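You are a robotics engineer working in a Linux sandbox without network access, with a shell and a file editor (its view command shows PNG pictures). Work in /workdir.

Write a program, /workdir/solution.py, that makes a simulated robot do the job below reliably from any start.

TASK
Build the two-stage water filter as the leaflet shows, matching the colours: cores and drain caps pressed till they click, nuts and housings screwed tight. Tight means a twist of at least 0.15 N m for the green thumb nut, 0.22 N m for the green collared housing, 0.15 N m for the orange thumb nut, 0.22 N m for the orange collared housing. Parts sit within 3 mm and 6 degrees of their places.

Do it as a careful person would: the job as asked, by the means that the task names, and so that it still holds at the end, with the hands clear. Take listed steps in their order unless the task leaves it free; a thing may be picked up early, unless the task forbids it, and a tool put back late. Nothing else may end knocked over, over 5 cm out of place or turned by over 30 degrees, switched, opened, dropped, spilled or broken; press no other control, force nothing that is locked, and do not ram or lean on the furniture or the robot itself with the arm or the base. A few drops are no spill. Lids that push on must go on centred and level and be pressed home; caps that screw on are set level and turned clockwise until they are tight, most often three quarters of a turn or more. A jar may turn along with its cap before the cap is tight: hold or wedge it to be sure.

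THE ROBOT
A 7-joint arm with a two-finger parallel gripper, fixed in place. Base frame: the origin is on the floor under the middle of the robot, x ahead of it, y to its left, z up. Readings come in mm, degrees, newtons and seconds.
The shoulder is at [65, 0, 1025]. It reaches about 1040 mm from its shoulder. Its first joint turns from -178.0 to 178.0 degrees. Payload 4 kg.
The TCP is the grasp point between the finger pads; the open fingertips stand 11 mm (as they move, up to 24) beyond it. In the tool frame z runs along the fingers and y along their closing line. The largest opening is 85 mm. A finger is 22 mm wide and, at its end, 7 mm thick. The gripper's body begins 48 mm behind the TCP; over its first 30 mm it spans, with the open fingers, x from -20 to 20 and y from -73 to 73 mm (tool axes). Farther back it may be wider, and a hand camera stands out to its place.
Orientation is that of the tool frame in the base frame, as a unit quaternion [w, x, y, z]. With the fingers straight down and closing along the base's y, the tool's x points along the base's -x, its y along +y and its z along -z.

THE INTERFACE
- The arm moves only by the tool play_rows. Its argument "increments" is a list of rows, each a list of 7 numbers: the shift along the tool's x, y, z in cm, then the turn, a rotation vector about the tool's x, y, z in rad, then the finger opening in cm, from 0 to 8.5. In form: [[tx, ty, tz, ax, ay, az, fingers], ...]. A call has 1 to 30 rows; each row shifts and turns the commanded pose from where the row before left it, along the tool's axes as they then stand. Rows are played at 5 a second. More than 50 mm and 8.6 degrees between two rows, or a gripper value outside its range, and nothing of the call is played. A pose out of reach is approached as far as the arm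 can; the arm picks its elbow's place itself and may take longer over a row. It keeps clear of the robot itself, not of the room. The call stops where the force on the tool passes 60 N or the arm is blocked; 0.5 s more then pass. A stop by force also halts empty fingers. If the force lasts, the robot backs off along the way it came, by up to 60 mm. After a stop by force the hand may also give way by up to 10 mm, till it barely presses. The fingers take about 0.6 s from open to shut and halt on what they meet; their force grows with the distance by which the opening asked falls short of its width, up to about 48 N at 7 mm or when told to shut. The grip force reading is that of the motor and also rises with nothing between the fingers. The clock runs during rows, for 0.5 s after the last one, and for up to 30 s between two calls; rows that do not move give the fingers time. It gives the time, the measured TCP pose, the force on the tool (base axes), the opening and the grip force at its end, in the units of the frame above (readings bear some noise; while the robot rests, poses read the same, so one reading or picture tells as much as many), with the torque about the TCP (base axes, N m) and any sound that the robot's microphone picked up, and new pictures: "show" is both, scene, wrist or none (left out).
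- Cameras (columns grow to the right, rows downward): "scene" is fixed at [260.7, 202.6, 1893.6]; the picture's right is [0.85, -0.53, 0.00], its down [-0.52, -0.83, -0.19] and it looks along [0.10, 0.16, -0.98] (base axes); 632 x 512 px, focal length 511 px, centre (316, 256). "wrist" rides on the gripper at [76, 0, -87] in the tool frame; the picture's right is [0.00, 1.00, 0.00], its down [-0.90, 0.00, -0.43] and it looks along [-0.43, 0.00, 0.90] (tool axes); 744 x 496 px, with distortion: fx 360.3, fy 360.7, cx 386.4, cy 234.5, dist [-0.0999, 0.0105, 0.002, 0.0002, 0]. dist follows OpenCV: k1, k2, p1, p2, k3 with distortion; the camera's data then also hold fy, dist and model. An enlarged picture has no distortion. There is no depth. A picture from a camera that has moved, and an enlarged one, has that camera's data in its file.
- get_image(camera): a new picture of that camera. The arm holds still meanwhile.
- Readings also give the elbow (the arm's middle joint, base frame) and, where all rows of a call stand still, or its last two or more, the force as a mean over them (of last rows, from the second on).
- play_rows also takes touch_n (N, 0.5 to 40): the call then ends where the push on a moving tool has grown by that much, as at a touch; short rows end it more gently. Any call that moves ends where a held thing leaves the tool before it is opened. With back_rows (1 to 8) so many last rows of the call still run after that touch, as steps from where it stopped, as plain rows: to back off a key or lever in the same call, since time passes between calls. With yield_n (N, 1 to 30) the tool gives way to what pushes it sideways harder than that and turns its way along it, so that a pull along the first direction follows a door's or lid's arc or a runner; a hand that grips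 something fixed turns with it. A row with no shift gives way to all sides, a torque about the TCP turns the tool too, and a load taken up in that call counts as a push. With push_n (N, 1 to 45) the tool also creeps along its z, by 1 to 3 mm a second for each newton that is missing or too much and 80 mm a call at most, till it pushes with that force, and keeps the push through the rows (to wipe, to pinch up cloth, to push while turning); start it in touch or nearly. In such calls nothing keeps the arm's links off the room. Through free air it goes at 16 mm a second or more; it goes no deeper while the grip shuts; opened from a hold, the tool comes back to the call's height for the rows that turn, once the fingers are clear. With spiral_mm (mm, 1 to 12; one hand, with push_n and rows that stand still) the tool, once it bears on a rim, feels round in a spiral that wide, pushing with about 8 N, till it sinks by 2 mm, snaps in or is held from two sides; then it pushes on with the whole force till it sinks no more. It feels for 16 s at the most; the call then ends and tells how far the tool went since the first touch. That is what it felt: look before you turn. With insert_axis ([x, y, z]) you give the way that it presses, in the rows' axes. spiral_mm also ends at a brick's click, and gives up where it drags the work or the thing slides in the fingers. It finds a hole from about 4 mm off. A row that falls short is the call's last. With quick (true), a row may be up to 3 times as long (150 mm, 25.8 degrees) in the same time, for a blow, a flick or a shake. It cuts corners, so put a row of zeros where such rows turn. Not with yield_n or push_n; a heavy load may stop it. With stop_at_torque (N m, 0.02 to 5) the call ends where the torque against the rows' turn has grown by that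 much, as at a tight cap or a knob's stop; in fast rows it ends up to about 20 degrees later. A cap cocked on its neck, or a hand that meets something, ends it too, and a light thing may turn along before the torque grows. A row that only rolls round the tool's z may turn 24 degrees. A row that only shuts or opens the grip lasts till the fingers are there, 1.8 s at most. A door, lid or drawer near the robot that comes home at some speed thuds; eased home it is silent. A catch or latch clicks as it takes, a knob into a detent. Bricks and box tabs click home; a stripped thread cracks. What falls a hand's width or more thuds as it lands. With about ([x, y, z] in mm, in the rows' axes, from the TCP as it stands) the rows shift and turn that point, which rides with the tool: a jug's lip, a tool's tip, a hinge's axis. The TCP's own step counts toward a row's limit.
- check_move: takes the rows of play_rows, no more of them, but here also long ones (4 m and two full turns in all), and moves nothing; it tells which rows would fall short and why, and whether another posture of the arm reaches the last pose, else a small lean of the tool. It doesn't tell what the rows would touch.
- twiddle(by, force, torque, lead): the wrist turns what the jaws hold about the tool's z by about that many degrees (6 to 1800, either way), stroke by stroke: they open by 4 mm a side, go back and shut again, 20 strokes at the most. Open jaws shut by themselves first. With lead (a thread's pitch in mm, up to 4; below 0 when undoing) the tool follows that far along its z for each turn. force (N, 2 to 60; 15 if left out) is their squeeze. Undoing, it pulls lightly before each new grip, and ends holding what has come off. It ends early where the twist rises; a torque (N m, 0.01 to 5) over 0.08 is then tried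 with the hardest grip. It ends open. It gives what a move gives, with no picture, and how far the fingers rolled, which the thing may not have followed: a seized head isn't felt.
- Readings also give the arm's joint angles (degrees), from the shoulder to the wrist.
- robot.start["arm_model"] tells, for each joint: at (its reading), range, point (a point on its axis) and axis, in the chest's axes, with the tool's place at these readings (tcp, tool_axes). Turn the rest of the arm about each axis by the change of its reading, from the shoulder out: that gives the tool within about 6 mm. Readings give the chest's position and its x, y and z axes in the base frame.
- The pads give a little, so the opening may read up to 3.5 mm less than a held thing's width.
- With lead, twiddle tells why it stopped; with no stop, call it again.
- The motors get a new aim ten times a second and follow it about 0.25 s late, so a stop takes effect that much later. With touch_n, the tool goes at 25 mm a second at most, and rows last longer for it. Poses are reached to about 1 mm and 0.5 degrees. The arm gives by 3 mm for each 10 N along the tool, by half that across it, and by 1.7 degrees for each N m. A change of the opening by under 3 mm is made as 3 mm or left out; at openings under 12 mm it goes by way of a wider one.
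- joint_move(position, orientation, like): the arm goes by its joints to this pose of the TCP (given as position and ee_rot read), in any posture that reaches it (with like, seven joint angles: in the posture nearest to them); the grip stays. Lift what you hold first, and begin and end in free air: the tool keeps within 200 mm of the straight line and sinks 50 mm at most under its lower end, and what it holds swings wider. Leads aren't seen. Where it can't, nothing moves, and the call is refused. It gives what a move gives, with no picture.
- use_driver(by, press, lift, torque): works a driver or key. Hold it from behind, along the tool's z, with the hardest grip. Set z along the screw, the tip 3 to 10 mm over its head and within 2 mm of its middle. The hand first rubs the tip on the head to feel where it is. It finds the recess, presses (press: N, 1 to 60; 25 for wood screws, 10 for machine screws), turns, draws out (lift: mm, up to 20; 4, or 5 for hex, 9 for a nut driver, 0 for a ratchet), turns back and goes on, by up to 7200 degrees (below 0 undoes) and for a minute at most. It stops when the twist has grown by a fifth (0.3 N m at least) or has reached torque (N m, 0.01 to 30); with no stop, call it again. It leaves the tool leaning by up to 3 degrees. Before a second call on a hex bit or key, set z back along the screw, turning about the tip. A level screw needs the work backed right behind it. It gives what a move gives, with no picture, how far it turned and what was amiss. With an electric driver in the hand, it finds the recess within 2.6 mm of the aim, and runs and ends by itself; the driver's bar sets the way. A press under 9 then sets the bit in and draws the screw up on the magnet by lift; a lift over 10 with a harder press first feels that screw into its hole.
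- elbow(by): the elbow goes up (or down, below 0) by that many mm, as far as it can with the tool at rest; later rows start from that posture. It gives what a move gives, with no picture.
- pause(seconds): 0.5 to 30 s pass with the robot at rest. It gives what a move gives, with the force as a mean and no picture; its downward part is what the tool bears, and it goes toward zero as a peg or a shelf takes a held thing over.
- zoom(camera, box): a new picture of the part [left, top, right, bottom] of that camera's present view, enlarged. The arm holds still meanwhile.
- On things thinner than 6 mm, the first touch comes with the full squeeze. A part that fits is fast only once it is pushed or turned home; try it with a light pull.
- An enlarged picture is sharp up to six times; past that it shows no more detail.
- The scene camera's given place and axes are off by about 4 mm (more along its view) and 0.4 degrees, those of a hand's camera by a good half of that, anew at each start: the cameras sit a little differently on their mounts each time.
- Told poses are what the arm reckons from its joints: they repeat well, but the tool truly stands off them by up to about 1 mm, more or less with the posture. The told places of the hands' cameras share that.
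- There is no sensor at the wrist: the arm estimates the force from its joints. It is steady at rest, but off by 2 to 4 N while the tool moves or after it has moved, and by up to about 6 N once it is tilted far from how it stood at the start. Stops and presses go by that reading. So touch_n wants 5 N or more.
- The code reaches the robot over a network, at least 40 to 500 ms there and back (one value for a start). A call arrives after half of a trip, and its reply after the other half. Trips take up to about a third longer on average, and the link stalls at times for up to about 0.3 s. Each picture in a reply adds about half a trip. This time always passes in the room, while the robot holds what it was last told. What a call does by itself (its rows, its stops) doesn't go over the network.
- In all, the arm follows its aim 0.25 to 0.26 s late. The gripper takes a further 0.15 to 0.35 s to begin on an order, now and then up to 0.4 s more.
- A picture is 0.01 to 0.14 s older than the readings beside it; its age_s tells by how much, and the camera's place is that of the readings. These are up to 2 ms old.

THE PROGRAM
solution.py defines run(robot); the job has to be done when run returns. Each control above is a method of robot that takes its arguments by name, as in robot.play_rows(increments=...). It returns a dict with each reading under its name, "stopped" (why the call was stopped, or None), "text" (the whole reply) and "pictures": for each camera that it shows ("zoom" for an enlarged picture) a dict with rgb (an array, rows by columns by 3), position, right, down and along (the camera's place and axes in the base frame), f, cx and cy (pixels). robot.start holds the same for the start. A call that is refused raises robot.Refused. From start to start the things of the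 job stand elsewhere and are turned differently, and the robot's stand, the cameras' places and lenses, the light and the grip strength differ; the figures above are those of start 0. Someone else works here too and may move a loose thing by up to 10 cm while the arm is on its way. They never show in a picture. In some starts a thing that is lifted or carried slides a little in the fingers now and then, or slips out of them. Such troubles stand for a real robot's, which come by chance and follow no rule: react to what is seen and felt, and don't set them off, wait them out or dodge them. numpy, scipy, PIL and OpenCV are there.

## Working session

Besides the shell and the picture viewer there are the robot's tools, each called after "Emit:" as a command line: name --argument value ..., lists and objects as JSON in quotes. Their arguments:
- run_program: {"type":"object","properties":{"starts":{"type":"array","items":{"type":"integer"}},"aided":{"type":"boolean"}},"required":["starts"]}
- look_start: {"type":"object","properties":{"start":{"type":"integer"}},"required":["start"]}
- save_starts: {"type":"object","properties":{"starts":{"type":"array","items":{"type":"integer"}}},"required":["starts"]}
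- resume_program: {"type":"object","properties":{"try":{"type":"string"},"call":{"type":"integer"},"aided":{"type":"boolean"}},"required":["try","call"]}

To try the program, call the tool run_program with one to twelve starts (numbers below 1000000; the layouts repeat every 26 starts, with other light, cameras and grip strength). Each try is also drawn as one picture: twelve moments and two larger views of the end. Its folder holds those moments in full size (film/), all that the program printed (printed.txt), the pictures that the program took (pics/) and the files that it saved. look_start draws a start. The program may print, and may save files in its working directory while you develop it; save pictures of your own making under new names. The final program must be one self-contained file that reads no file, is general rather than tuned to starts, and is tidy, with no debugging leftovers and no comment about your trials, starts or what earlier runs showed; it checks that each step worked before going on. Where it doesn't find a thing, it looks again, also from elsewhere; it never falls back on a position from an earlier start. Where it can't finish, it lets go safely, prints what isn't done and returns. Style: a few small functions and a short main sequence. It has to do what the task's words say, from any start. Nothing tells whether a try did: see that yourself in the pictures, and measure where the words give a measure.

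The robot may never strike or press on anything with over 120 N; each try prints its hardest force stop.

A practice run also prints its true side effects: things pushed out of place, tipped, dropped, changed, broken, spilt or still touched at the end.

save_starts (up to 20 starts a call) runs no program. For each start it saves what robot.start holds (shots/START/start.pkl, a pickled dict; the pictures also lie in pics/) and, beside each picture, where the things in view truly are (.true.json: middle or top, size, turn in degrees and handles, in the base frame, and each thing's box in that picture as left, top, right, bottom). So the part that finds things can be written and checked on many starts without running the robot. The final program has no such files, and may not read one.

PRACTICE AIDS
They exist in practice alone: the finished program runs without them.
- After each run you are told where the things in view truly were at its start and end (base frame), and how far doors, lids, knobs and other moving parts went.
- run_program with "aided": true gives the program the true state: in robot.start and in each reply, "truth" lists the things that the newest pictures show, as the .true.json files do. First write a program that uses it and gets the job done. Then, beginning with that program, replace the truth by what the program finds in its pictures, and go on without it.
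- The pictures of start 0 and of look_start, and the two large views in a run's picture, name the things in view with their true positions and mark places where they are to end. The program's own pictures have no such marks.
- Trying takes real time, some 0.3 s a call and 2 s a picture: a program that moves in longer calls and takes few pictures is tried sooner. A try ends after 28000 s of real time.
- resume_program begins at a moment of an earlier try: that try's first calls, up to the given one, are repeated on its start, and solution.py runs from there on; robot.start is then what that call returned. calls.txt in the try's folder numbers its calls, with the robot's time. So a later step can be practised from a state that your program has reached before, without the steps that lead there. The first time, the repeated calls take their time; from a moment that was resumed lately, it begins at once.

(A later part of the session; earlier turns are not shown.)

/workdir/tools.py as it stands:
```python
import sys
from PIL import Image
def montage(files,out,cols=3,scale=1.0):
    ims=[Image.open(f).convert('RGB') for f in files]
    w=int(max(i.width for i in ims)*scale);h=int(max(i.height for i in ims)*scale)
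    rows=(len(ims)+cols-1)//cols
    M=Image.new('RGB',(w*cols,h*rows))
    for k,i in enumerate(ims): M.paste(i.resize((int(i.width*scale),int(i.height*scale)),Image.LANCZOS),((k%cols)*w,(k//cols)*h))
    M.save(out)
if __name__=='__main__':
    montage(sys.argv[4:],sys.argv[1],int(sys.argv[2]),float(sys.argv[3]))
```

Emit:
run_program --starts '[53,54,56,58,59,60,61,62,63,64,78,81]'

```text
start 53: the program ran to its end; ended at 1693 s after 596 calls; force stops 0; side effects: none; picture: runs/043_start53/film.png
truly, at the start (base frame, mm): housing seal middle [557.0, 153.0, 760.0], turned -47.0 degrees; white felt pad middle [492.0, 379.0, 745.0], turned 146.0 degrees; black carbon disc middle [360.0, 511.0, 745.0], turned -56.0 degrees; white felt pad middle [337.0, 439.0, 745.0], turned -99.0 degrees; black carbon disc middle [282.0, 605.0, 745.0], turned 69.0 degrees; white felt pad middle [203.0, 535.0, 745.0], turned 177.0 degrees; housing seal middle [619.0, 85.0, 760.0], turned -47.0 degrees; yellow strainer disc middle [80.0, 581.0, 744.0], turned -27.0 degrees; blue softener ring middle [353.0, 164.0, 746.0], turned 92.0 degrees; blue softener ring middle [257.0, 472.0, 746.0], turned -128.0 degrees; blue softener ring middle [253.0, 366.0, 746.0], turned 3.0 degrees; yellow strainer disc middle [384.0, 245.0, 744.0], turned -1.0 degrees; green core tube middle [728.0, 227.0, 752.0], turned -44.0 degrees; green thumb nut middle [430.0, 457.0, 745.0], turned 0.0 degrees; green collared housing middle [465.0, 47.0, 768.0], turned -141.0 degrees; red drain cap middle [424.0, 186.0, 747.0], turned -37.0 degrees
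truly, at the end (base frame, mm): housing seal middle [487.0, 270.0, 786.0], turned -51.0 degrees; white felt pad middle [412.0, 345.0, 808.0], turned 146.0 degrees; black carbon disc middle [412.0, 345.0, 818.0], turned -58.0 degrees; white felt pad middle [412.0, 345.0, 828.0], turned -102.0 degrees; black carbon disc middle [412.0, 345.0, 838.0], turned 69.0 degrees; white felt pad middle [412.0, 345.0, 848.0], turned 179.0 degrees; housing seal middle [412.0, 346.0, 786.0], turned -50.0 degrees; yellow strainer disc middle [487.0, 270.0, 849.0], turned -38.0 degrees; blue softener ring middle [486.0, 270.0, 839.0], turned 91.0 degrees; blue softener ring middle [487.0, 270.0, 828.0], turned -128.0 degrees; blue softener ring middle [487.0, 271.0, 817.0], turned 5.0 degrees; green core tube middle [412.0, 345.0, 827.0], turned -178.0 degrees; green thumb nut middle [412.0, 345.0, 858.0], turned -95.0 degrees; green collared housing middle [412.0, 345.0, 837.0], turned 114.0 degrees; red drain cap middle [486.0, 270.0, 884.0], turned -37.0 degrees; orange thumb nut middle [486.0, 270.0, 858.0], turned -102.0 degrees
Trouble with the green housing of the green stage: the turning stopped: the grip shut on nothing.
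The filter is built.

start 54: the program ran to its end; ended at 1914 s after 599 calls; force stops 0; side effects: none; picture: runs/043_start54/film.png
truly, at the start (base frame, mm): housing seal middle [589.0, 184.0, 760.0], turned -47.0 degrees; white felt pad middle [331.0, 375.0, 745.0], turned 19.0 degrees; black carbon disc middle [124.0, 575.0, 745.0], turned 8.0 degrees; white felt pad middle [514.0, 476.0, 745.0], turned 43.0 degrees; black carbon disc middle [245.0, 515.0, 745.0], turned -147.0 degrees; white felt pad middle [225.0, 594.0, 745.0], turned -173.0 degrees; housing seal middle [651.0, 116.0, 760.0], turned -47.0 degrees; yellow strainer disc middle [228.0, 421.0, 744.0], turned -138.0 degrees; blue softener ring middle [87.0, 638.0, 746.0], turned 106.0 degrees; blue softener ring middle [350.0, 554.0, 746.0], turned -21.0 degrees; blue softener ring middle [183.0, 494.0, 746.0], turned 144.0 degrees; yellow strainer disc middle [440.0, 541.0, 744.0], turned 4.0 degrees; green core tube middle [444.0, 181.0, 752.0], turned -129.0 degrees; green thumb nut middle [544.0, 104.0, 745.0], turned -151.0 degrees; green collared housing middle [760.0, 253.0, 768.0], turned 29.0 degrees; red drain cap middle [671.0, 40.0, 747.0], turned -125.0 degrees
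truly, at the end (base frame, mm): housing seal middle [522.0, 306.0, 786.0], turned -49.0 degrees; white felt pad middle [446.0, 380.0, 828.0], turned 6.0 degrees; black carbon disc middle [447.0, 380.0, 838.0], turned 6.0 degrees; white felt pad middle [447.0, 380.0, 808.0], turned 42.0 degrees; black carbon disc middle [447.0, 380.0, 818.0], turned -139.0 degrees; white felt pad middle [447.0, 380.0, 848.0], turned -174.0 degrees; housing seal middle [447.0, 380.0, 786.0], turned -51.0 degrees; yellow strainer disc middle [522.0, 306.0, 849.0], turned -138.0 degrees; blue softener ring middle [521.0, 306.0, 839.0], turned 113.0 degrees; blue softener ring middle [522.0, 306.0, 817.0], turned -33.0 degrees; blue softener ring middle [522.0, 306.0, 828.0], turned 149.0 degrees; green core tube middle [447.0, 380.0, 827.0], turned -106.0 degrees; green thumb nut middle [447.0, 380.0, 858.0], turned 66.0 degrees; green collared housing middle [447.0, 380.0, 837.0], turned -176.0 degrees; red drain cap middle [447.0, 380.0, 884.0], turned -125.0 degrees; orange thumb nut middle [522.0, 305.0, 858.0], turned -3.0 degrees
The filter is built.

start 56: the program ran to its end; ended at 2012 s after 639 calls; force stops 0; side effects: none; picture: runs/043_start56/film.png
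truly, at the start (base frame, mm): housing seal middle [405.0, 245.0, 760.0], turned -54.0 degrees; white felt pad middle [138.0, 676.0, 745.0], turned 114.0 degrees; black carbon disc middle [244.0, 550.0, 745.0], turned 38.0 degrees; white felt pad middle [88.0, 403.0, 745.0], turned 75.0 degrees; black carbon disc middle [73.0, 735.0, 745.0], turned -174.0 degrees; white felt pad middle [-71.0, 640.0, 745.0], turned -62.0 degrees; housing seal middle [459.0, 170.0, 760.0], turned -54.0 degrees; yellow strainer disc middle [341.0, 573.0, 744.0], turned -154.0 degrees; blue softener ring middle [274.0, 282.0, 746.0], turned -153.0 degrees; blue softener ring middle [56.0, 650.0, 746.0], turned 79.0 degrees; blue softener ring middle [170.0, 608.0, 746.0], turned -49.0 degrees; yellow strainer disc middle [33.0, 528.0, 744.0], turned -10.0 degrees; green core tube middle [556.0, 97.0, 752.0], turned -87.0 degrees; green thumb nut middle [132.0, 449.0, 745.0], turned 142.0 degrees; green collared housing middle [646.0, 367.0, 768.0], turned 17.0 degrees; red drain cap middle [463.0, 499.0, 747.0], turned -55.0 degrees
truly, at the end (base frame, mm): housing seal middle [305.0, 452.0, 786.0], turned -56.0 degrees; white felt pad middle [306.0, 452.0, 848.0], turned 100.0 degrees; black carbon disc middle [305.0, 452.0, 818.0], turned 39.0 degrees; white felt pad middle [305.0, 452.0, 828.0], turned 77.0 degrees; black carbon disc middle [305.0, 452.0, 838.0], turned -176.0 degrees; white felt pad middle [305.0, 451.0, 808.0], turned -60.0 degrees; housing seal middle [381.0, 376.0, 786.0], turned -56.0 degrees; yellow strainer disc middle [380.0, 377.0, 849.0], turned -154.0 degrees; blue softener ring middle [381.0, 377.0, 839.0], turned -154.0 degrees; blue softener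 ring middle [380.0, 377.0, 817.0], turned 80.0 degrees; blue softener ring middle [380.0, 377.0, 828.0], turned -52.0 degrees; yellow strainer disc middle [380.0, 377.0, 807.0], turned -10.0 degrees; green core tube middle [305.0, 451.0, 827.0], turned -141.0 degrees; green thumb nut middle [305.0, 451.0, 858.0], turned 24.0 degrees; green collared housing middle [305.0, 451.0, 837.0], turned 172.0 degrees; red drain cap middle [380.0, 376.0, 884.0], turned -54.0 degrees
Trouble with the green core of the green stage: the green core does not go into its place.
Trouble with the green housing of the green stage: the green housing cannot be made out in the fingers.
The filter is built.

start 58: the program ran to its end; ended at 1779 s after 588 calls; force stops 0; side effects: none; picture: runs/043_start58/film.png
truly, at the start (base frame, mm): housing seal middle [535.0, 228.0, 760.0], turned -46.0 degrees; white felt pad middle [374.0, 555.0, 745.0], turned -147.0 degrees; black carbon disc middle [85.0, 716.0, 745.0], turned -40.0 degrees; white felt pad middle [379.0, 281.0, 745.0], turned -114.0 degrees; black carbon disc middle [181.0, 776.0, 745.0], turned 179.0 degrees; white felt pad middle [348.0, 665.0, 745.0], turned 102.0 degrees; housing seal middle [599.0, 162.0, 760.0], turned -46.0 degrees; yellow strainer disc middle [96.0, 561.0, 744.0], turned -8.0 degrees; blue softener ring middle [449.0, 592.0, 746.0], turned -59.0 degrees; blue softener ring middle [305.0, 365.0, 746.0], turned -43.0 degrees; blue softener ring middle [289.0, 603.0, 746.0], turned -20.0 degrees; yellow strainer disc middle [218.0, 395.0, 744.0], turned -29.0 degrees; green core tube middle [507.0, 502.0, 752.0], turned -46.0 degrees; green thumb nut middle [569.0,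 371.0, 745.0], turned -117.0 degrees; green collared housing middle [747.0, 354.0, 768.0], turned 121.0 degrees; red drain cap middle [255.0, 347.0, 747.0], turned 161.0 degrees
truly, at the end (base frame, mm): housing seal middle [376.0, 452.0, 786.0], turned -45.0 degrees; white felt pad middle [376.0, 451.0, 808.0], turned -147.0 degrees; black carbon disc middle [375.0, 451.0, 818.0], turned -19.0 degrees; white felt pad middle [376.0, 452.0, 828.0], turned -96.0 degrees; black carbon disc middle [376.0, 452.0, 838.0], turned 177.0 degrees; white felt pad middle [376.0, 452.0, 848.0], turned 104.0 degrees; housing seal middle [451.0, 377.0, 786.0], turned -53.0 degrees; yellow strainer disc middle [451.0, 376.0, 807.0], turned -9.0 degrees; blue softener ring middle [451.0, 376.0, 828.0], turned -60.0 degrees; blue softener ring middle [451.0, 376.0, 839.0], turned -44.0 degrees; blue softener ring middle [451.0, 375.0, 817.0], turned -22.0 degrees; yellow strainer disc middle [451.0, 377.0, 849.0], turned -32.0 degrees; green core tube middle [376.0, 451.0, 827.0], turned -39.0 degrees; green thumb nut middle [376.0, 451.0, 858.0], turned 143.0 degrees; green collared housing middle [376.0, 451.0, 837.0], turned 175.0 degrees; red drain cap middle [451.0, 376.0, 884.0], turned 160.0 degrees
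Trouble with the red cap of the orange stage: the fingers missed the red cap.
The filter is built.

start 59: the program ran to its end; ended at 1000 s after 336 calls; force stops 0; side effects: none; picture: runs/043_start59/film.png
truly, at the start (base frame, mm): housing seal middle [471.0, 253.0, 760.0], turned -41.0 degrees; white felt pad middle [16.0, 734.0, 745.0], turned 47.0 degrees; black carbon disc middle [48.0, 613.0, 745.0], turned -4.0 degrees; white felt pad middle [119.0, 583.0, 745.0], turned -11.0 degrees; black carbon disc middle [204.0, 801.0, 745.0], turned -98.0 degrees; white felt pad middle [277.0, 509.0, 745.0], turned 101.0 degrees; housing seal middle [540.0, 193.0, 760.0], turned -41.0 degrees; yellow strainer disc middle [240.0, 587.0, 744.0], turned 147.0 degrees; blue softener ring middle [361.0, 235.0, 746.0], turned -117.0 degrees; blue softener ring middle [187.0, 336.0, 746.0], turned -120.0 degrees; blue softener ring middle [344.0, 742.0, 746.0], turned 5.0 degrees; yellow strainer disc middle [173.0, 646.0, 744.0], turned 159.0 degrees; green core tube middle [742.0, 252.0, 753.0], turned 42.0 degrees; green thumb nut middle [256.0, 295.0, 745.0], turned 179.0 degrees; green collared housing middle [638.0, 141.0, 768.0], turned 141.0 degrees; red drain cap middle [151.0, 524.0, 747.0], turned -15.0 degrees
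truly, at the end (base frame, mm): housing seal middle [473.0, 249.0, 760.0], turned -41.0 degrees; white felt pad middle [16.0, 734.0, 745.0], turned 47.0 degrees; black carbon disc middle [48.0, 613.0, 745.0], turned -4.0 degrees; white felt pad middle [119.0, 583.0, 745.0], turned -11.0 degrees; black carbon disc middle [204.0, 801.0, 745.0], turned -98.0 degrees; white felt pad middle [277.0, 509.0, 745.0], turned 101.0 degrees; housing seal middle [538.0, 201.0, 758.0], turned -43.0 degrees; yellow strainer disc middle [240.0, 587.0, 744.0], turned 147.0 degrees; blue softener ring middle [361.0, 235.0, 746.0], turned -117.0 degrees; blue softener ring middle [187.0, 336.0, 746.0], turned -120.0 degrees; blue softener ring middle [344.0, 742.0, 746.0], turned 5.0 degrees; yellow strainer disc middle [173.0, 646.0, 744.0], turned 159.0 degrees; green core tube middle [742.0, 252.0, 753.0], turned 42.0 degrees; green thumb nut middle [256.0, 295.0, 745.0], turned 179.0 degrees; green collared housing middle [638.0, 141.0, 768.0], turned 141.0 degrees; red drain cap middle [151.0, 524.0, 747.0], turned -15.0 degrees
Trouble with the black seal of the green stage: the fingers missed the seal's wall.
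Trouble with the black seal of the green stage: the missing black seal is nowhere to be seen.
Trouble with the black seal of the green stage: the missing black seal is nowhere to be seen.
Trouble with the black seal of the green stage: the missing black seal is nowhere to be seen.
Trouble with the black seal of the green stage: the missing black seal is nowhere to be seen.
Trouble with the black seal of the green stage: the missing black seal is nowhere to be seen.
Trouble with the black seal of the green stage: the missing black seal is nowhere to be seen.
Trouble with the black seal of the green stage: the missing black seal is nowhere to be seen.
Stopped: the black seal of the green stage could not be fitted. Not done:
  the black seal of the green stage
  the black seal of the orange stage
  the green core of the green stage
  the orange core of the orange stage
  the white disc of the green stage
  the yellow disc of the orange stage
  the black disc of the green stage
  the blue disc of the orange stage
  the white disc of the green stage
  the blue disc of the orange stage
  the black disc of the green stage
  the blue disc of the orange stage
  the white disc of the green stage
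  the yellow disc of the orange stage
  the green nut of the green stage
  the orange nut of the orange stage
  the green housing of the green stage
  the orange housing of the orange stage
  the red cap of the green stage
  the red cap of the orange stage

start 60: the program ran to its end; ended at 2004 s after 665 calls; force stops 0; side effects: none; picture: runs/043_start60/film.png
truly, at the start (base frame, mm): housing seal middle [506.0, 331.0, 760.0], turned -44.0 degrees; white felt pad middle [295.0, 769.0, 745.0], turned 134.0 degrees; black carbon disc middle [409.0, 351.0, 745.0], turned -178.0 degrees; white felt pad middle [126.0, 657.0, 745.0], turned 162.0 degrees; black carbon disc middle [208.0, 552.0, 745.0], turned 168.0 degrees; white felt pad middle [325.0, 657.0, 745.0], turned -30.0 degrees; housing seal middle [571.0, 266.0, 760.0], turned -44.0 degrees; yellow strainer disc middle [291.0, 585.0, 744.0], turned 96.0 degrees; blue softener ring middle [428.0, 616.0, 746.0], turned -78.0 degrees; blue softener ring middle [358.0, 709.0, 746.0], turned 37.0 degrees; blue softener ring middle [194.0, 719.0, 746.0], turned 1.0 degrees; yellow strainer disc middle [45.0, 629.0, 744.0], turned 97.0 degrees; green core tube middle [640.0, 453.0, 752.0], turned 108.0 degrees; green thumb nut middle [170.0, 596.0, 745.0], turned -50.0 degrees; green collared housing middle [607.0, 123.0, 768.0], turned 109.0 degrees; red drain cap middle [233.0, 497.0, 747.0], turned -109.0 degrees
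truly, at the end (base frame, mm): housing seal middle [452.0, 447.0, 786.0], turned -42.0 degrees; white felt pad middle [376.0, 523.0, 848.0], turned 154.0 degrees; black carbon disc middle [375.0, 522.0, 838.0], turned -176.0 degrees; white felt pad middle [377.0, 522.0, 808.0], turned 154.0 degrees; black carbon disc middle [376.0, 522.0, 818.0], turned 156.0 degrees; white felt pad middle [376.0, 522.0, 828.0], turned -44.0 degrees; housing seal middle [376.0, 522.0, 786.0], turned -44.0 degrees; yellow strainer disc middle [451.0, 446.0, 849.0], turned 98.0 degrees; blue softener ring middle [451.0, 447.0, 828.0], turned -79.0 degrees; blue softener ring middle [450.0, 447.0, 839.0], turned 42.0 degrees; blue softener ring middle [450.0, 447.0, 817.0], turned 1.0 degrees; yellow strainer disc middle [451.0, 446.0, 807.0], turned 97.0 degrees; green core tube middle [376.0, 522.0, 827.0], turned -97.0 degrees; green thumb nut middle [376.0, 522.0, 858.0], turned 147.0 degrees; green collared housing middle [376.0, 522.0, 837.0], turned -168.0 degrees; red drain cap middle [376.0, 522.0, 884.0], turned -107.0 degrees
Trouble with the black seal of the orange stage: the seal does not come off its peg.
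The filter is built.

start 61: the program ran to its end; ended at 1698 s after 589 calls; force stops 0; side effects: none; picture: runs/043_start61/film.png
truly, at the start (base frame, mm): housing seal middle [511.0, 253.0, 760.0], turned -45.0 degrees; white felt pad middle [397.0, 568.0, 745.0], turned -70.0 degrees; black carbon disc middle [423.0, 737.0, 745.0], turned 28.0 degrees; white felt pad middle [487.0, 545.0, 745.0], turned 165.0 degrees; black carbon disc middle [161.0, 755.0, 745.0], turned -54.0 degrees; white felt pad middle [215.0, 424.0, 745.0], turned 61.0 degrees; housing seal middle [576.0, 188.0, 760.0], turned -45.0 degrees; yellow strainer disc middle [250.0, 478.0, 744.0], turned -139.0 degrees; blue softener ring middle [182.0, 548.0, 746.0], turned -154.0 degrees; blue softener ring middle [298.0, 353.0, 746.0], turned -144.0 degrees; blue softener ring middle [587.0, 425.0, 746.0], turned -135.0 degrees; yellow strainer disc middle [39.0, 682.0, 744.0], turned 162.0 degrees; green core tube middle [422.0, 183.0, 752.0], turned -41.0 degrees; green thumb nut middle [256.0, 720.0, 745.0], turned -21.0 degrees; green collared housing middle [672.0, 352.0, 768.0], turned -148.0 degrees; red drain cap middle [526.0, 151.0, 747.0], turned -37.0 degrees
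truly, at the end (base frame, mm): housing seal middle [377.0, 452.0, 786.0], turned -51.0 degrees; white felt pad middle [377.0, 451.0, 828.0], turned -69.0 degrees; black carbon disc middle [376.0, 452.0, 838.0], turned 27.0 degrees; white felt pad middle [376.0, 452.0, 848.0], turned 165.0 degrees; black carbon disc middle [376.0, 452.0, 818.0], turned -57.0 degrees; white felt pad middle [376.0, 451.0, 808.0], turned 51.0 degrees; housing seal middle [452.0, 376.0, 786.0], turned -46.0 degrees; yellow strainer disc middle [451.0, 377.0, 849.0], turned -139.0 degrees; blue softener ring middle [451.0, 377.0, 817.0], turned -160.0 degrees; blue softener ring middle [451.0, 377.0, 839.0], turned -144.0 degrees; blue softener ring middle [452.0, 376.0, 828.0], turned -138.0 degrees; green thumb nut middle [376.0, 451.0, 858.0], turned -144.0 degrees; green collared housing middle [376.0, 451.0, 837.0], turned 131.0 degrees; red drain cap middle [451.0, 376.0, 884.0], turned -36.0 degrees; orange thumb nut middle [451.0, 376.0, 858.0], turned 42.0 degrees; orange collared housing middle [451.0, 376.0, 837.0], turned -94.0 degrees
Trouble with the blue disc of the orange stage: the fingers missed the blue disc.
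The filter is built.

start 62: the program ran to its end; ended at 1765 s after 599 calls; force stops 0; side effects: none; picture: runs/043_start62/film.png
truly, at the start (base frame, mm): housing seal middle [481.0, 20.0, 760.0], turned -96.0 degrees; white felt pad middle [684.0, 220.0, 745.0], turned -128.0 degrees; black carbon disc middle [624.0, 456.0, 745.0], turned 108.0 degrees; white felt pad middle [470.0, 507.0, 745.0], turned -144.0 degrees; black carbon disc middle [580.0, 566.0, 745.0], turned 12.0 degrees; white felt pad middle [394.0, 48.0, 745.0], turned 60.0 degrees; housing seal middle [472.0, -71.0, 760.0], turned -96.0 degrees; yellow strainer disc middle [388.0, 538.0, 744.0], turned 174.0 degrees; blue softener ring middle [443.0, 574.0, 746.0], turned -3.0 degrees; blue softener ring middle [715.0, 490.0, 746.0], turned 4.0 degrees; blue softener ring middle [683.0, 350.0, 746.0], turned 133.0 degrees; yellow strainer disc middle [556.0, 361.0, 744.0], turned -158.0 degrees; green core tube middle [662.0, 67.0, 752.0], turned -151.0 degrees; green thumb nut middle [670.0, 149.0, 745.0], turned 17.0 degrees; green collared housing middle [372.0, -140.0, 768.0], turned 96.0 degrees; red drain cap middle [438.0, 182.0, 747.0], turned -74.0 degrees
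truly, at the end (base frame, mm): housing seal middle [535.0, 148.0, 786.0], turned -105.0 degrees; white felt pad middle [535.0, 253.0, 828.0], turned -125.0 degrees; black carbon disc middle [535.0, 253.0, 818.0], turned 106.0 degrees; white felt pad middle [535.0, 253.0, 808.0], turned -138.0 degrees; black carbon disc middle [535.0, 254.0, 838.0], turned 10.0 degrees; white felt pad middle [535.0, 253.0, 848.0], turned 65.0 degrees; housing seal middle [536.0, 254.0, 786.0], turned -97.0 degrees; blue softener ring middle [535.0, 148.0, 817.0], turned -5.0 degrees; blue softener ring middle [536.0, 148.0, 839.0], turned 3.0 degrees; blue softener ring middle [535.0, 148.0, 828.0], turned 126.0 degrees; yellow strainer disc middle [535.0, 147.0, 849.0], turned -159.0 degrees; green core tube middle [535.0, 253.0, 827.0], turned 136.0 degrees; green thumb nut middle [535.0, 253.0, 858.0], turned -119.0 degrees; green collared housing middle [535.0, 253.0, 837.0], turned -80.0 degrees; red drain cap middle [535.0, 147.0, 884.0], turned -75.0 degrees; orange thumb nut middle [535.0, 147.0, 858.0], turned 94.0 degrees
Trouble with the white disc of the green stage: the fingers missed the white disc.
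The filter is built.

start 63: the program ran to its end; ended at 1764 s after 579 calls; force stops 0; side effects: none; picture: runs/043_start63/film.png
truly, at the start (base frame, mm): housing seal middle [420.0, 311.0, 760.0], turned -47.0 degrees; white felt pad middle [248.0, 425.0, 745.0], turned 97.0 degrees; black carbon disc middle [330.0, 635.0, 745.0], turned -63.0 degrees; white felt pad middle [202.0, 787.0, 745.0], turned 89.0 degrees; black carbon disc middle [119.0, 520.0, 745.0], turned -23.0 degrees; white felt pad middle [39.0, 701.0, 745.0], turned -105.0 degrees; housing seal middle [483.0, 243.0, 760.0], turned -47.0 degrees; yellow strainer disc middle [224.0, 677.0, 744.0], turned -141.0 degrees; blue softener ring middle [158.0, 452.0, 746.0], turned -57.0 degrees; blue softener ring middle [-47.0, 715.0, 746.0], turned 54.0 degrees; blue softener ring middle [490.0, 522.0, 746.0], turned -15.0 degrees; yellow strainer disc middle [70.0, 581.0, 744.0], turned 64.0 degrees; green core tube middle [555.0, 427.0, 752.0], turned -87.0 degrees; green thumb nut middle [413.0, 529.0, 745.0], turned -143.0 degrees; green collared housing middle [611.0, 77.0, 768.0], turned 41.0 degrees; red drain cap middle [181.0, 596.0, 747.0], turned 152.0 degrees
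truly, at the end (base frame, mm): housing seal middle [306.0, 521.0, 786.0], turned -47.0 degrees; white felt pad middle [306.0, 523.0, 828.0], turned 94.0 degrees; black carbon disc middle [305.0, 522.0, 838.0], turned -62.0 degrees; white felt pad middle [305.0, 522.0, 848.0], turned 91.0 degrees; black carbon disc middle [305.0, 523.0, 818.0], turned -24.0 degrees; white felt pad middle [305.0, 522.0, 808.0], turned -105.0 degrees; housing seal middle [381.0, 448.0, 786.0], turned -52.0 degrees; yellow strainer disc middle [380.0, 446.0, 849.0], turned -142.0 degrees; blue softener ring middle [380.0, 447.0, 817.0], turned -58.0 degrees; blue softener ring middle [380.0, 446.0, 839.0], turned 54.0 degrees; blue softener ring middle [381.0, 446.0, 828.0], turned -16.0 degrees; yellow strainer disc middle [380.0, 447.0, 807.0], turned 59.0 degrees; green core tube middle [305.0, 522.0, 827.0], turned -156.0 degrees; green thumb nut middle [305.0, 522.0, 858.0], turned 60.0 degrees; green collared housing middle [305.0, 522.0, 837.0], turned -165.0 degrees; red drain cap middle [380.0, 447.0, 884.0], turned 175.0 degrees
Trouble with the white disc of the green stage: the arm stopped in row 15: the held thing left the tool; the commanded pose is now the measured one.
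The filter is built.

start 64: the program ran to its end; ended at 1879 s after 586 calls; force stops 0; side effects: none; picture: runs/043_start64/film.png
truly, at the start (base frame, mm): housing seal middle [687.0, 259.0, 760.0], turned -69.0 degrees; white felt pad middle [408.0, 663.0, 745.0], turned 66.0 degrees; black carbon disc middle [184.0, 636.0, 745.0], turned -84.0 degrees; white felt pad middle [456.0, 574.0, 745.0], turned -26.0 degrees; black carbon disc middle [115.0, 601.0, 745.0], turned -25.0 degrees; white felt pad middle [309.0, 308.0, 745.0], turned -90.0 degrees; housing seal middle [720.0, 173.0, 760.0], turned -69.0 degrees; yellow strainer disc middle [508.0, 512.0, 744.0], turned -22.0 degrees; blue softener ring middle [291.0, 470.0, 746.0], turned 126.0 degrees; blue softener ring middle [223.0, 522.0, 746.0], turned -96.0 degrees; blue softener ring middle [192.0, 409.0, 746.0], turned -78.0 degrees; yellow strainer disc middle [377.0, 483.0, 744.0], turned 26.0 degrees; green core tube middle [577.0, 453.0, 752.0], turned 168.0 degrees; green thumb nut middle [393.0, 265.0, 745.0], turned 99.0 degrees; green collared housing middle [747.0, -28.0, 768.0], turned -173.0 degrees; red drain cap middle [568.0, 105.0, 747.0], turned -85.0 degrees
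truly, at the end (base frame, mm): housing seal middle [522.0, 306.0, 786.0], turned -72.0 degrees; white felt pad middle [447.0, 381.0, 848.0], turned 68.0 degrees; black carbon disc middle [447.0, 380.0, 818.0], turned -84.0 degrees; white felt pad middle [447.0, 380.0, 828.0], turned -30.0 degrees; black carbon disc middle [447.0, 380.0, 838.0], turned -28.0 degrees; white felt pad middle [447.0, 381.0, 808.0], turned -94.0 degrees; housing seal middle [448.0, 381.0, 786.0], turned -71.0 degrees; yellow strainer disc middle [523.0, 306.0, 807.0], turned -23.0 degrees; blue softener ring middle [522.0, 305.0, 817.0], turned 125.0 degrees; blue softener ring middle [522.0, 305.0, 839.0], turned -97.0 degrees; blue softener ring middle [523.0, 305.0, 828.0], turned -77.0 degrees; yellow strainer disc middle [522.0, 306.0, 849.0], turned 24.0 degrees; green core tube middle [447.0, 380.0, 827.0], turned 134.0 degrees; green thumb nut middle [447.0, 380.0, 858.0], turned -10.0 degrees; green collared housing middle [447.0, 380.0, 837.0], turned 123.0 degrees; red drain cap middle [522.0, 305.0, 884.0], turned -85.0 degrees
The filter is built.

start 78: the program ran to its end; ended at 572 s after 245 calls; force stops 0; side effects: none; picture: runs/043_start78/film.png
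truly, at the start (base frame, mm): housing seal middle [605.0, 243.0, 760.0], turned -39.0 degrees; white felt pad middle [243.0, 544.0, 745.0], turned 120.0 degrees; black carbon disc middle [223.0, 736.0, 745.0], turned -144.0 degrees; white felt pad middle [219.0, 644.0, 745.0], turned 17.0 degrees; black carbon disc middle [186.0, 502.0, 745.0], turned 137.0 degrees; white felt pad middle [255.0, 398.0, 745.0], turned -39.0 degrees; housing seal middle [677.0, 185.0, 760.0], turned -39.0 degrees; yellow strainer disc middle [70.0, 609.0, 744.0], turned -139.0 degrees; blue softener ring middle [88.0, 697.0, 746.0], turned 117.0 degrees; blue softener ring middle [319.0, 726.0, 746.0], turned -118.0 degrees; blue softener ring middle [390.0, 567.0, 746.0], turned -130.0 degrees; yellow strainer disc middle [427.0, 620.0, 744.0], turned -119.0 degrees; green core tube middle [338.0, 336.0, 752.0], turned 160.0 degrees; green thumb nut middle [471.0, 536.0, 745.0], turned -48.0 degrees; green collared housing middle [787.0, 122.0, 768.0], turned -3.0 degrees; red drain cap middle [768.0, 353.0, 747.0], turned -109.0 degrees
truly, at the end (base frame, mm): housing seal middle [448.0, 451.0, 786.0], turned -38.0 degrees; white felt pad middle [243.0, 544.0, 745.0], turned 120.0 degrees; black carbon disc middle [223.0, 736.0, 745.0], turned -144.0 degrees; white felt pad middle [219.0, 644.0, 745.0], turned 17.0 degrees; black carbon disc middle [186.0, 502.0, 745.0], turned 137.0 degrees; white felt pad middle [255.0, 398.0, 745.0], turned -39.0 degrees; housing seal middle [612.0, 310.0, 769.0], turned 72.0 degrees; yellow strainer disc middle [70.0, 609.0, 744.0], turned -139.0 degrees; blue softener ring middle [88.0, 697.0, 746.0], turned 117.0 degrees; blue softener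 ring middle [319.0, 726.0, 746.0], turned -118.0 degrees; blue softener ring middle [390.0, 567.0, 746.0], turned -130.0 degrees; yellow strainer disc middle [427.0, 620.0, 744.0], turned -119.0 degrees; green core tube middle [338.0, 336.0, 752.0], turned 160.0 degrees; green thumb nut middle [471.0, 536.0, 745.0], turned -48.0 degrees; green collared housing middle [787.0, 122.0, 768.0], turned -3.0 degrees; red drain cap middle [768.0, 353.0, 747.0], turned -109.0 degrees
Trouble with the black seal of the orange stage: the black seal is not in its seat.
Trouble with the black seal of the orange stage: the black seal slipped from the fingers.
Trouble with the black seal of the orange stage: the fingers missed the seal's wall.
Trouble with the black seal of the orange stage: the fingers missed the seal's wall.
Trouble with the black seal of the orange stage: the fingers missed the seal's wall.
Trouble with the black seal of the orange stage: the fingers missed the seal's wall.
Trouble with the black seal of the orange stage: the fingers missed the seal's wall.
Trouble with the black seal of the orange stage: the fingers missed the seal's wall.
Stopped: the black seal of the orange stage could not be fitted. Not done:
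  the black seal of the orange stage
  the green core of the green stage
  the orange core of the orange stage
  the white disc of the green stage
  the yellow disc of the orange stage
  the black disc of the green stage
  the blue disc of the orange stage
  the white disc of the green stage
  the blue disc of the orange stage
  the black disc of the green stage
  the blue disc of the orange stage
  the white disc of the green stage
  the yellow disc of the orange stage
  the green nut of the green stage
  the orange nut of the orange stage
  the green housing of the green stage
  the orange housing of the orange stage
  the red cap of the green stage
  the red cap of the orange stage

start 81: the program ran to its end; ended at 1893 s after 626 calls; force stops 0; side effects: none; picture: runs/043_start81/film.png
truly, at the start (base frame, mm): housing seal middle [607.0, 219.0, 760.0], turned -47.0 degrees; white felt pad middle [66.0, 631.0, 745.0], turned -82.0 degrees; black carbon disc middle [294.0, 443.0, 745.0], turned 108.0 degrees; white felt pad middle [239.0, 680.0, 745.0], turned 150.0 degrees; black carbon disc middle [127.0, 675.0, 745.0], turned 58.0 degrees; white felt pad middle [235.0, 355.0, 745.0], turned 109.0 degrees; housing seal middle [670.0, 152.0, 760.0], turned -47.0 degrees; yellow strainer disc middle [389.0, 561.0, 744.0], turned 29.0 degrees; blue softener ring middle [304.0, 525.0, 746.0], turned -109.0 degrees; blue softener ring middle [176.0, 531.0, 746.0], turned -33.0 degrees; blue softener ring middle [335.0, 708.0, 746.0], turned 127.0 degrees; yellow strainer disc middle [517.0, 498.0, 744.0], turned 13.0 degrees; green core tube middle [562.0, 457.0, 752.0], turned 95.0 degrees; green thumb nut middle [303.0, 370.0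, 745.0], turned -134.0 degrees; green collared housing middle [544.0, 98.0, 768.0], turned -96.0 degrees; red drain cap middle [477.0, 201.0, 747.0], turned -144.0 degrees
truly, at the end (base frame, mm): housing seal middle [487.0, 341.0, 786.0], turned -45.0 degrees; white felt pad middle [411.0, 417.0, 848.0], turned -92.0 degrees; black carbon disc middle [412.0, 416.0, 818.0], turned 107.0 degrees; white felt pad middle [412.0, 416.0, 828.0], turned 148.0 degrees; black carbon disc middle [412.0, 417.0, 838.0], turned 56.0 degrees; white felt pad middle [411.0, 416.0, 808.0], turned 100.0 degrees; housing seal middle [412.0, 416.0, 786.0], turned -47.0 degrees; yellow strainer disc middle [486.0, 341.0, 807.0], turned -28.0 degrees; blue softener ring middle [487.0, 341.0, 817.0], turned -165.0 degrees; blue softener ring middle [487.0, 341.0, 828.0], turned -142.0 degrees; blue softener ring middle [486.0, 341.0, 839.0], turned -68.0 degrees; yellow strainer disc middle [486.0, 341.0, 849.0], turned 114.0 degrees; green core tube middle [412.0, 416.0, 827.0], turned -95.0 degrees; green thumb nut middle [412.0, 416.0, 858.0], turned 58.0 degrees; green collared housing middle [412.0, 416.0, 837.0], turned 117.0 degrees; red drain cap middle [412.0, 416.0, 884.0], turned -144.0 degrees
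Trouble with the white disc of the green stage: the white disc slipped from the fingers.
Trouble with the blue disc of the orange stage: the fingers missed the blue disc.
The filter is built.
```

```bash
cd /workdir; W=150 ./L 043_start59 "## step 0" | head -75
```

```text
## step 0 the black seal of the green stage
 > approach black seal
 > search black seal
 54 p11 t 154.9 [446.4, -104.8, 1090.4] gap 84.8 0.2 
 56 p11 t 160.0 [529.6, 15.2, 1090.0] gap 84.8 0.0 
 58 p16 t 166.7 [540.2, 200.1, 834.2] gap 84.8 0.1 
 fit 17 black seal [540.1 192.2 757.5] tilt 0.0 moved [ 0. -0.1 -0.2] 0.0deg share 1.00
 < approach merit 6.0 ylr [20. 0. -0.] held [ 0. -0. 17.8] cpu 7.8
 > pinch_seal
 61 p7 t 174.3 [527.3, 214.6, 812.3] gap 20.4 0.0 
 62 p2 t 175.5 [527.3, 214.9, 794.2] gap 20.4 0.0 
 63 p2 t 176.7 [527.9, 213.6, 794.6] gap 20.4 0.1 
 64 p2 t 177.8 [528.0, 213.9, 793.6] gap 20.4 0.0 
 65 p12 {'touch_n': 6} t 180.4 [527.9, 214.1, 784.7] gap 20.4 0.0 row 9: TOUCH 
 66 p2 t 181.9 [527.7, 214.1, 784.3] gap 0.0 33.5 
 ! pinch_seal the fingers missed the seal's wall
 > free_hand
 67 p2 t 183.1 [527.8, 214.1, 784.4] gap 0.0 34.4 
 68 p2 t 184.7 [527.8, 214.2, 784.7] gap 10.1 0.1 
 69 p4 t 186.3 [527.7, 213.7, 854.9] gap 10.1 0.1 
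 70 p8 t 188.7 [527.8, 213.0, 1030.1] gap 10.1 0.1 
 71 join 0 t 190.4 [528.3, 212.7, 1030.2] gap 10.1 0.0 
 > take_stock
 72 p22 t 196.5 [340.7, 415.9, 846.3] gap 85.1 0.0 
 loc 18 black seal [340.3 416.3 790.8] tilt 13.3 of 1 share 0.50
 loc 19 black seal [340.1 416.4 789.4] tilt 10.0 of 3 share 0.47
 loc 20 black seal [339.9 416.8 789.2] tilt 13.4 of 9 share 0.51
 stage None
 > approach black seal
 74 p16 t 202.1 [538.9, 192.2, 850.8] gap 85.1 0.0 
 > search black seal
 76 p18 t 209.7 [483.0, 204.4, 1090.6] gap 85.1 0.0 
 78 p9 t 215.4 [388.5, 119.2, 1090.3] gap 85.1 0.1 
 80 p12 t 221.3 [639.5, 153.6, 1089.5] gap 85.1 0.0 
 82 p10 t 226.7 [529.1, 15.0, 1090.5] gap 85.1 0.2 
 84 p16 t 233.6 [534.1, 368.1, 1089.8] gap 85.1 0.0 
 86 p12 t 239.5 [285.8, 268.0, 1090.4] gap 85.1 0.0 
 88 p8 t 245.7 [363.4, 359.4, 1090.6] gap 85.1 0.0 
 90 p24 t 254.7 [444.3, -104.1, 1090.3] gap 85.1 0.0 
 92 p27 t 263.0 [344.2, 529.7, 1089.9] gap 85.1 0.2 
 94 p13 t 268.7 [122.0, 346.0, 1090.7] gap 85.1 0.0 
 96 p9 t 273.7 [191.7, 452.8, 1090.4] gap 85.1 0.1 
 98 p10 t 279.3 [115.2, 599.0, 1090.1] gap 85.1 0.1 
 100 p10 t 283.9 [-3.1, 467.6, 1091.4] gap 85.1 0.1 
 102 p11 t 289.9 [-93.4, 383.3, 1089.7] gap 85.1 0.0 
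 ! search the missing black seal is nowhere to be seen
 ! approach the missing black seal is nowhere to be seen
 > free_hand
 104 p2 t 292.8 [-93.3, 383.5, 1089.7] gap 85.1 0.0 
 105 p2 t 294.0 [-93.3, 383.5, 1089.8] gap 85.1 0.0 
 106 p4 t 295.6 [-92.5, 383.3, 1160.5] gap 85.1 0.0 
 107 p2 t 296.8 [-92.6, 383.2, 1160.2] gap 85.1 0.1 
 109 p7 t 298.0 [-93.3, 384.0, 1160.3] gap 85.1 0.0 
 > take_stock
 110 p27 t 304.3 [342.2, 416.2, 845.5] gap 85.1 0.1 
 loc 21 black seal [342.5 414.5 790.9] tilt 12.9 of 1 share 0.53
 loc 22 black seal [342.5 414.6 791.1] tilt 13.0 of 3 share 0.55
 loc 23 black seal [342.7 414.4 790.6] tilt 12.8 of 9 share 0.54
 stage None
 > approach black seal
 > search black seal
 112 p19 t 310.2 [362.7, 360.4, 1089.3] gap 85.1 0.1 
 114 p8 t 317.2 [286.0, 268.4, 1089.9] gap 85.1 0.1 
 116 p13 t 324.9 [190.7, 452.1, 1089.8] gap 85.1 0.1 
 118 p10 t 330.5 [342.9, 529.8, 1089.3] gap 85.1 0.1 
 120 p13 t 336.3 [122.1, 344.7, 1089.8] gap 85.1 0.1 
 122 p19 t 343.6 [534.4, 369.3, 1089.7] gap 85.1 0.0 
 124 p10 t 349.3 [483.9, 206.5, 1089.7] gap 85.1 0.0 
 126 p9 t 354.7 [390.1, 120.4, 1089.6] gap 85.1 0.0 
 128 p25 t 363.3 [113.7, 597.9, 1090.3] gap 85.1 0.1 
 130 p10 t 368.0 [-4.2, 466.2, 1090.2] gap 85.1 0.0 
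 132 p29 t 376.5 [641.8, 156.6, 1088.3] gap 85.1 0.0 
 134 p30 t 386.6 [-82.4, 384.0, 1089.0] gap 85.1 0.2 
 135 p4 t 387.6 [-82.2, 384.0, 1088.8] gap 85.1 0.0 
 137 p30 t 396.1 [513.1, 97.2, 1089.0] gap 85.1 0.0 
```

```bash
cd /workdir && W=150 ./L 043_start78 "## step 1" | head -125
```

```text
## step 1 the black seal of the orange stage
 > approach black seal
 73 p16 t 138.6 [677.3, 183.6, 851.0] gap 85.2 0.0 
 fit 25 black seal [672.9 184.4 758.1] tilt 0.0 moved [-0. -0.1 0.2] 0.0deg share 1.00
 < approach merit 5.8 ylr [40. 0. -0.] held [-0. 0. 17.8] cpu 1.4
 > tip_seal
 76 p3 t 141.2 [672.9, 184.0, 820.8] gap 69.2 0.1 
 77 p10 {'touch_n': 8} t 143.8 [672.9, 184.2, 775.8] gap 69.2 0.1 
 78 p2 t 145.1 [672.9, 184.2, 775.9] gap 56.8 19.0 
 79 p3 t 146.3 [679.1, 177.7, 778.4] gap 55.6 11.3 
 80 p2 t 147.7 [679.2, 177.6, 778.3] gap 70.0 0.1 
 81 p4 t 149.0 [679.1, 177.7, 848.0] gap 70.0 0.1 
 loc 26 black seal [683.4 173.8 755.4] tilt 27.8 of 13 share 1.00
 > pinch_seal
 83 p7 t 153.0 [668.3, 188.9, 821.5] gap 19.6 0.0 
 84 p2 t 154.0 [667.5, 188.6, 802.9] gap 19.6 0.0 
 85 p2 t 154.9 [667.9, 189.5, 804.2] gap 19.6 0.0 
 86 p2 t 155.9 [667.1, 188.7, 802.3] gap 19.6 0.1 
 87 p2 t 156.8 [667.6, 189.7, 803.8] gap 19.6 0.0 
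 88 p12 {'touch_n': 6} t 160.2 [667.7, 189.7, 784.9] gap 19.6 0.2 row 12: TOUCH 
 89 p2 t 161.7 [667.6, 189.5, 785.1] gap 8.0 48.8 
 90 p6 {'touch_n': 20} t 163.5 [667.8, 189.4, 810.4] gap 8.0 49.0 
 < pinch_seal merit -5.9 ylr [46.2 0.1 0.2] held [ 0. 25.1 24.3] cpu 0.0
 > drop_seal
 91 p13 t 166.7 [504.3, 392.7, 850.9] gap 8.0 48.5 
 loc 27 black seal [519.4 376.3 821. ] tilt 27.2 of 5 share 0.99
 93 p4 t 168.4 [501.5, 398.1, 827.1] gap 8.0 48.8 
 94 p2 t 169.4 [500.9, 398.6, 825.8] gap 8.0 48.3 
 95 p6 {'touch_n': 6} t 171.1 [501.2, 398.9, 821.5] gap 8.0 48.7 row 6: TOUCH 
 96 p2 t 172.0 [500.2, 399.3, 822.4] gap 8.0 48.6 
 97 p2 t 173.4 [500.2, 399.3, 822.4] gap 16.0 0.0 
 98 p4 t 174.7 [500.7, 398.4, 892.3] gap 16.0 0.1 
 loc 28 black seal [520.9 374.3 788.1] tilt 7.3 of 1 share 0.47
 loc 29 black seal [521. 374.7 789.1] tilt 8.2 of 3 share 0.55
 loc 30 black seal [519.2 372.3 786.3] tilt 22.2 of 9 share 0.59
 stage None
 100 p11 t 179.4 [521.5, 376.1, 856.0] gap 85.2 0.1 
 loc 31 black seal [520.4 374.6 789.9] tilt 9.8 of 1 share 0.44
 loc 32 black seal [519.8 374. 791.5] tilt 9.1 of 3 share 0.42
 loc 33 black seal [517.1 372.8 787.2] tilt 7.2 of 9 share 0.45
 stage None
 > free_hand
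 102 p2 t 181.4 [521.5, 376.1, 855.9] gap 85.2 0.0 
 103 p2 t 182.3 [521.5, 376.1, 855.9] gap 85.2 0.1 
 104 p4 t 183.7 [521.4, 376.4, 925.9] gap 85.2 0.1 
 105 p6 t 185.5 [520.9, 375.7, 1030.1] gap 85.2 0.1 
 106 join 0 t 186.5 [520.9, 375.7, 1029.9] gap 85.2 0.1 
 > take_stock
 107 p17 t 190.5 [521.1, 374.3, 845.5] gap 85.2 0.1 
 loc 34 black seal [520.6 376.2 791.7] tilt 13.3 of 1 share 0.45
 loc 35 black seal [519.7 377.3 793. ] tilt 6.8 of 3 share 0.48
 loc 36 black seal [520.3 376.4 790.9] tilt 13.1 of 9 share 0.47
 stage None
 > approach black seal
 > search black seal
 109 p20 t 196.3 [396.3, 328.2, 1090.0] gap 85.2 0.0 
 111 p18 t 203.4 [585.8, 308.5, 850.8] gap 85.2 0.0 
 fit 37 black seal [588. 309.4 757.8] tilt 0.0 moved [ 1.9 -0.4 -0.1] 0.0deg share 0.62
 > locate_stray
 loc 38 black seal [589.9 308.6 751.1] tilt 20.8 of 208 share 0.99
 < approach merit 3.7 ylr [-30. -0. -0.] held [-0.5 0.1 17.9] cpu 24.5
 > pinch_seal
 115 p18 t 230.2 [612.2, 299.9, 814.8] gap 20.4 0.1 
 116 p2 t 231.1 [611.7, 300.1, 796.6] gap 20.4 0.1 
 117 p2 t 232.1 [611.9, 300.6, 796.2] gap 20.4 0.1 
 118 p2 t 233.0 [612.7, 301.2, 796.3] gap 20.4 0.0 
 119 p2 t 234.0 [611.6, 301.5, 796.4] gap 20.4 0.0 
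 120 p12 {'touch_n': 6} t 236.9 [612.4, 301.4, 782.0] gap 20.4 0.1 row 12: TOUCH 
 121 p2 t 238.2 [611.6, 301.6, 782.0] gap 8.4 48.5 
 122 p6 {'touch_n': 20} t 240.0 [612.5, 301.1, 812.7] gap 4.4 44.5 
 ! pinch_seal the black seal slipped from the fingers
 > free_hand
 123 p2 t 240.9 [612.2, 301.1, 812.7] gap 4.4 45.2 
 124 p2 t 242.7 [612.0, 301.1, 812.8] gap 14.0 0.0 
 125 p5 t 244.3 [611.5, 300.0, 882.6] gap 14.0 0.0 
 126 p7 t 246.2 [610.8, 300.3, 1029.8] gap 14.0 0.0 
 127 join 0 t 249.0 [586.5, 287.2, 1030.2] gap 14.0 0.1 
 > take_stock
 128 p17 t 253.8 [521.5, 374.7, 845.1] gap 85.2 0.0 
 loc 39 black seal [520.5 376. 791.5] tilt 13.1 of 1 share 0.45
 loc 40 black seal [520.5 376. 785.2] tilt 0.8 of 3 share 0.38
 loc 41 black seal [520.7 377. 782.5] tilt 10.0 of 9 share 0.38
 stage None
 > approach black seal
 > search black seal
 130 p20 t 259.4 [396.6, 327.5, 1089.5] gap 85.2 0.0 
 132 p10 t 264.6 [567.5, 319.9, 1089.1] gap 85.2 0.1 
 134 p12 t 269.7 [310.4, 244.1, 1088.8] gap 85.2 0.1 
 136 p12 t 275.7 [393.5, 499.0, 1088.0] gap 85.2 0.1 
 138 p21 t 283.6 [459.0, 435.8, 849.5] gap 85.2 0.1 
 fit 42 black seal [455.8 444.2 757.8] tilt 0.0 moved [ 5. 1.2 -0. ] 0.0deg share 0.47
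 > locate_stray
 loc 43 black seal [447. 451.1 784.4] tilt 35.3 of 208 share 0.82
 < approach merit 1.2 ylr [140. -6. -0.] held [ 2.1 -0.1 19.1] cpu 32.3
 > pinch_seal
 142 p17 t 310.2 [464.9, 438.7, 851.4] gap 20.4 0.1 
 143 p2 t 311.1 [464.6, 438.2, 833.4] gap 20.4 0.0 
 144 p2 t 312.1 [464.7, 439.2, 834.5] gap 20.4 0.0 
 145 p2 t 313.1 [463.1, 439.1, 835.5] gap 20.4 0.1 
 146 p2 t 314.0 [464.3, 439.2, 834.7] gap 20.4 0.1 
 147 p11 {'touch_n': 6} t 316.4 [463.3, 439.0, 823.9] gap 20.4 0.1 row 9: TOUCH 
 148 p2 t 317.8 [463.8, 439.0, 824.0] gap 0.0 39.0 
 ! pinch_seal the fingers missed the seal's wall
 > free_hand
 149 p2 t 318.7 [463.8, 439.0, 824.1] gap 0.0 39.3 
 150 p2 t 320.1 [463.8, 439.0, 824.1] gap 10.0 0.1 
 151 p4 t 321.4 [464.1, 438.8, 894.5] gap 10.0 0.0 
 152 p7 t 323.6 [463.6, 438.8, 1029.6] gap 10.0 0.0 
 153 join 0 t 324.6 [463.6, 438.8, 1029.2] gap 10.0 0.0 
 > take_stock
 154 p17 t 329.4 [522.4, 375.1, 846.0] gap 85.2 0.0 
 loc 44 black seal [520.7 375.8 791.6] tilt 13.2 of 1 share 0.45
 loc 45 black seal [520. 376.4 780.9] tilt 4.2 of 3 share 0.39
 loc 46 black seal [519.3 377. 779.7] tilt 8.0 of 9 share 0.42
 stage None
 > approach black seal
 156 p10 t 333.6 [439.8, 458.3, 876.6] gap 85.2 0.0 
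 fit 47 black seal [448.7 449.7 784.3] tilt 35.3 moved [ 1.8 -1.4 -0.1] 0.0deg share 0.41
 > locate_stray
 loc 48 black seal [447.6 450.4 785.4] tilt 38.6 of 208 share 0.87
 < approach merit 2.3 ylr [-40. 0. -0.] held [ 0.9 -0. 18.2] cpu 21.6
 > pinch_seal
 160 p18 t 360.2 [433.0, 462.7, 855.4] gap 20.0 0.2 
 161 p2 t 361.1 [433.2, 463.1, 837.1] gap 20.0 0.1 
 162 p2 t 362.1 [433.1, 461.9, 837.1] gap 20.0 0.1 
```

```bash
cd /workdir && ls runs/043_start59/pics | head -60 | tr '\n' ' '; python3 tools.py /tmp/m.png 3 0.6 runs/043_start78/fit_0{26,27,28,38,43}.jpg runs/043_start78/film/11*.png; W=150 ./L 043_start59 "find_manifold" "## step 0" | tail -32
```

```text
000_scene.json 000_scene.png 000_wrist.json 000_wrist.png 004_wrist.json 004_wrist.png 006_zoom.json 006_zoom.png 009_zoom.json 009_zoom.png 011_zoom.json 011_zoom.png 014_zoom.json 014_zoom.png 017_zoom.json 017_zoom.png 019_zoom.json 019_zoom.png 022_zoom.json 022_zoom.png 024_zoom.json 024_zoom.png 031_wrist.json 031_wrist.png 034_wrist.json 034_wrist.png 037_wrist.json 037_wrist.png 040_wrist.json 040_wrist.png 042_wrist.json 042_wrist.png 046_wrist.json 046_wrist.png 049_wrist.json 049_wrist.png 052_wrist.json 052_wrist.png 054_wrist.json 054_wrist.png 057_wrist.json 057_wrist.png 060_wrist.json 060_wrist.png 062_wrist.json 062_wrist.png 065_wrist.json 065_wrist.png 069_wrist.json 069_wrist.png 074_wrist.json 074_wrist.png 077_wrist.json 077_wrist.png 079_wrist.json 079_wrist.png 080_zoom.json 080_zoom.png 096_zoom.json 096_zoom.png  14 p9 t 34.8 [406.4, 344.3, 969.6] gap 85.1 0.1 
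 fit 11 green boss [343.6 415.7 784.1] tilt 0.0 moved [ 3.3 -1.1 0.1] 0.0deg share 0.92
 fit 12 orange boss [418.9 339.7 787. ] tilt 0.0 moved [ 3.9 -2.1 3. ] 0.0deg share 0.97
 16 p18 t 39.8 [315.9, 431.0, 950.3] gap 85.1 0.0 
 fit 13 green boss [342.1 417.9 786.5] tilt 0.0 moved [1.8 1.2 2.5] 0.0deg share 0.99
 fit 14 orange boss [416.5 342. 785.4] tilt 0.0 moved [1.5 0.2 1.4] 0.0deg share 0.87
 18 p11 t 43.5 [438.6, 327.9, 950.3] gap 85.1 0.2 
 fit 15 green boss [341.8 418.1 784.9] tilt 0.0 moved [1.5 1.3 0.9] 0.0deg share 0.91
 fit 16 orange boss [417.4 343.4 787. ] tilt 0.0 moved [2.4 1.7 3. ] 0.0deg share 1.00
 20 p11 t 48.0 [339.8, 417.3, 849.9] gap 15.1 0.0 
 21 p23 {'touch_n': 7} t 52.2 [339.4, 416.9, 824.1] gap 15.1 0.0 row 17: TOUCH 
 22 p4 t 53.7 [339.8, 417.2, 864.2] gap 15.1 0.1 
 > survey
 23 p14 t 58.3 [363.0, 358.5, 1089.3] gap 84.8 0.0 
 25 p12 t 62.1 [483.1, 204.9, 1089.6] gap 84.8 0.1 
 27 p19 t 67.3 [191.4, 452.0, 1089.7] gap 84.8 0.1 
 29 p12 t 78.8 [-3.5, 465.6, 1090.0] gap 84.8 0.1 
 31 p11 t 83.7 [122.4, 344.9, 1090.0] gap 84.8 0.1 
 33 p14 t 89.8 [287.1, 267.7, 1090.0] gap 84.8 0.1 
 35 p14 t 96.6 [391.5, 118.8, 1090.3] gap 84.8 0.0 
 37 p11 t 101.8 [532.7, 15.4, 1090.4] gap 84.8 0.1 
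 39 p10 t 106.9 [639.8, 153.6, 1089.3] gap 84.8 0.1 
 41 p12 t 112.2 [533.9, 367.9, 1089.2] gap 84.8 0.1 
 43 p12 t 118.0 [343.5, 529.2, 1088.5] gap 84.8 0.0 
 45 p12 t 123.3 [114.0, 597.9, 1088.2] gap 84.8 0.0 
 47 p15 t 130.6 [-100.3, 382.5, 1088.6] gap 84.8 0.1 
 49 p30 t 139.1 [451.6, 91.1, 1090.0] gap 84.8 0.1 
 50 p11 t 142.1 [444.8, -105.7, 1091.6] gap 84.8 0.1 
 52 p2 t 145.2 [443.8, -106.2, 1093.3] gap 84.8 0.1 
 53 join 0 t 152.0 [443.6, -106.3, 1093.1] gap 84.8 0.0 
== saved 00 call 53 t 152.0
## step 0 the black seal of the green stage
```

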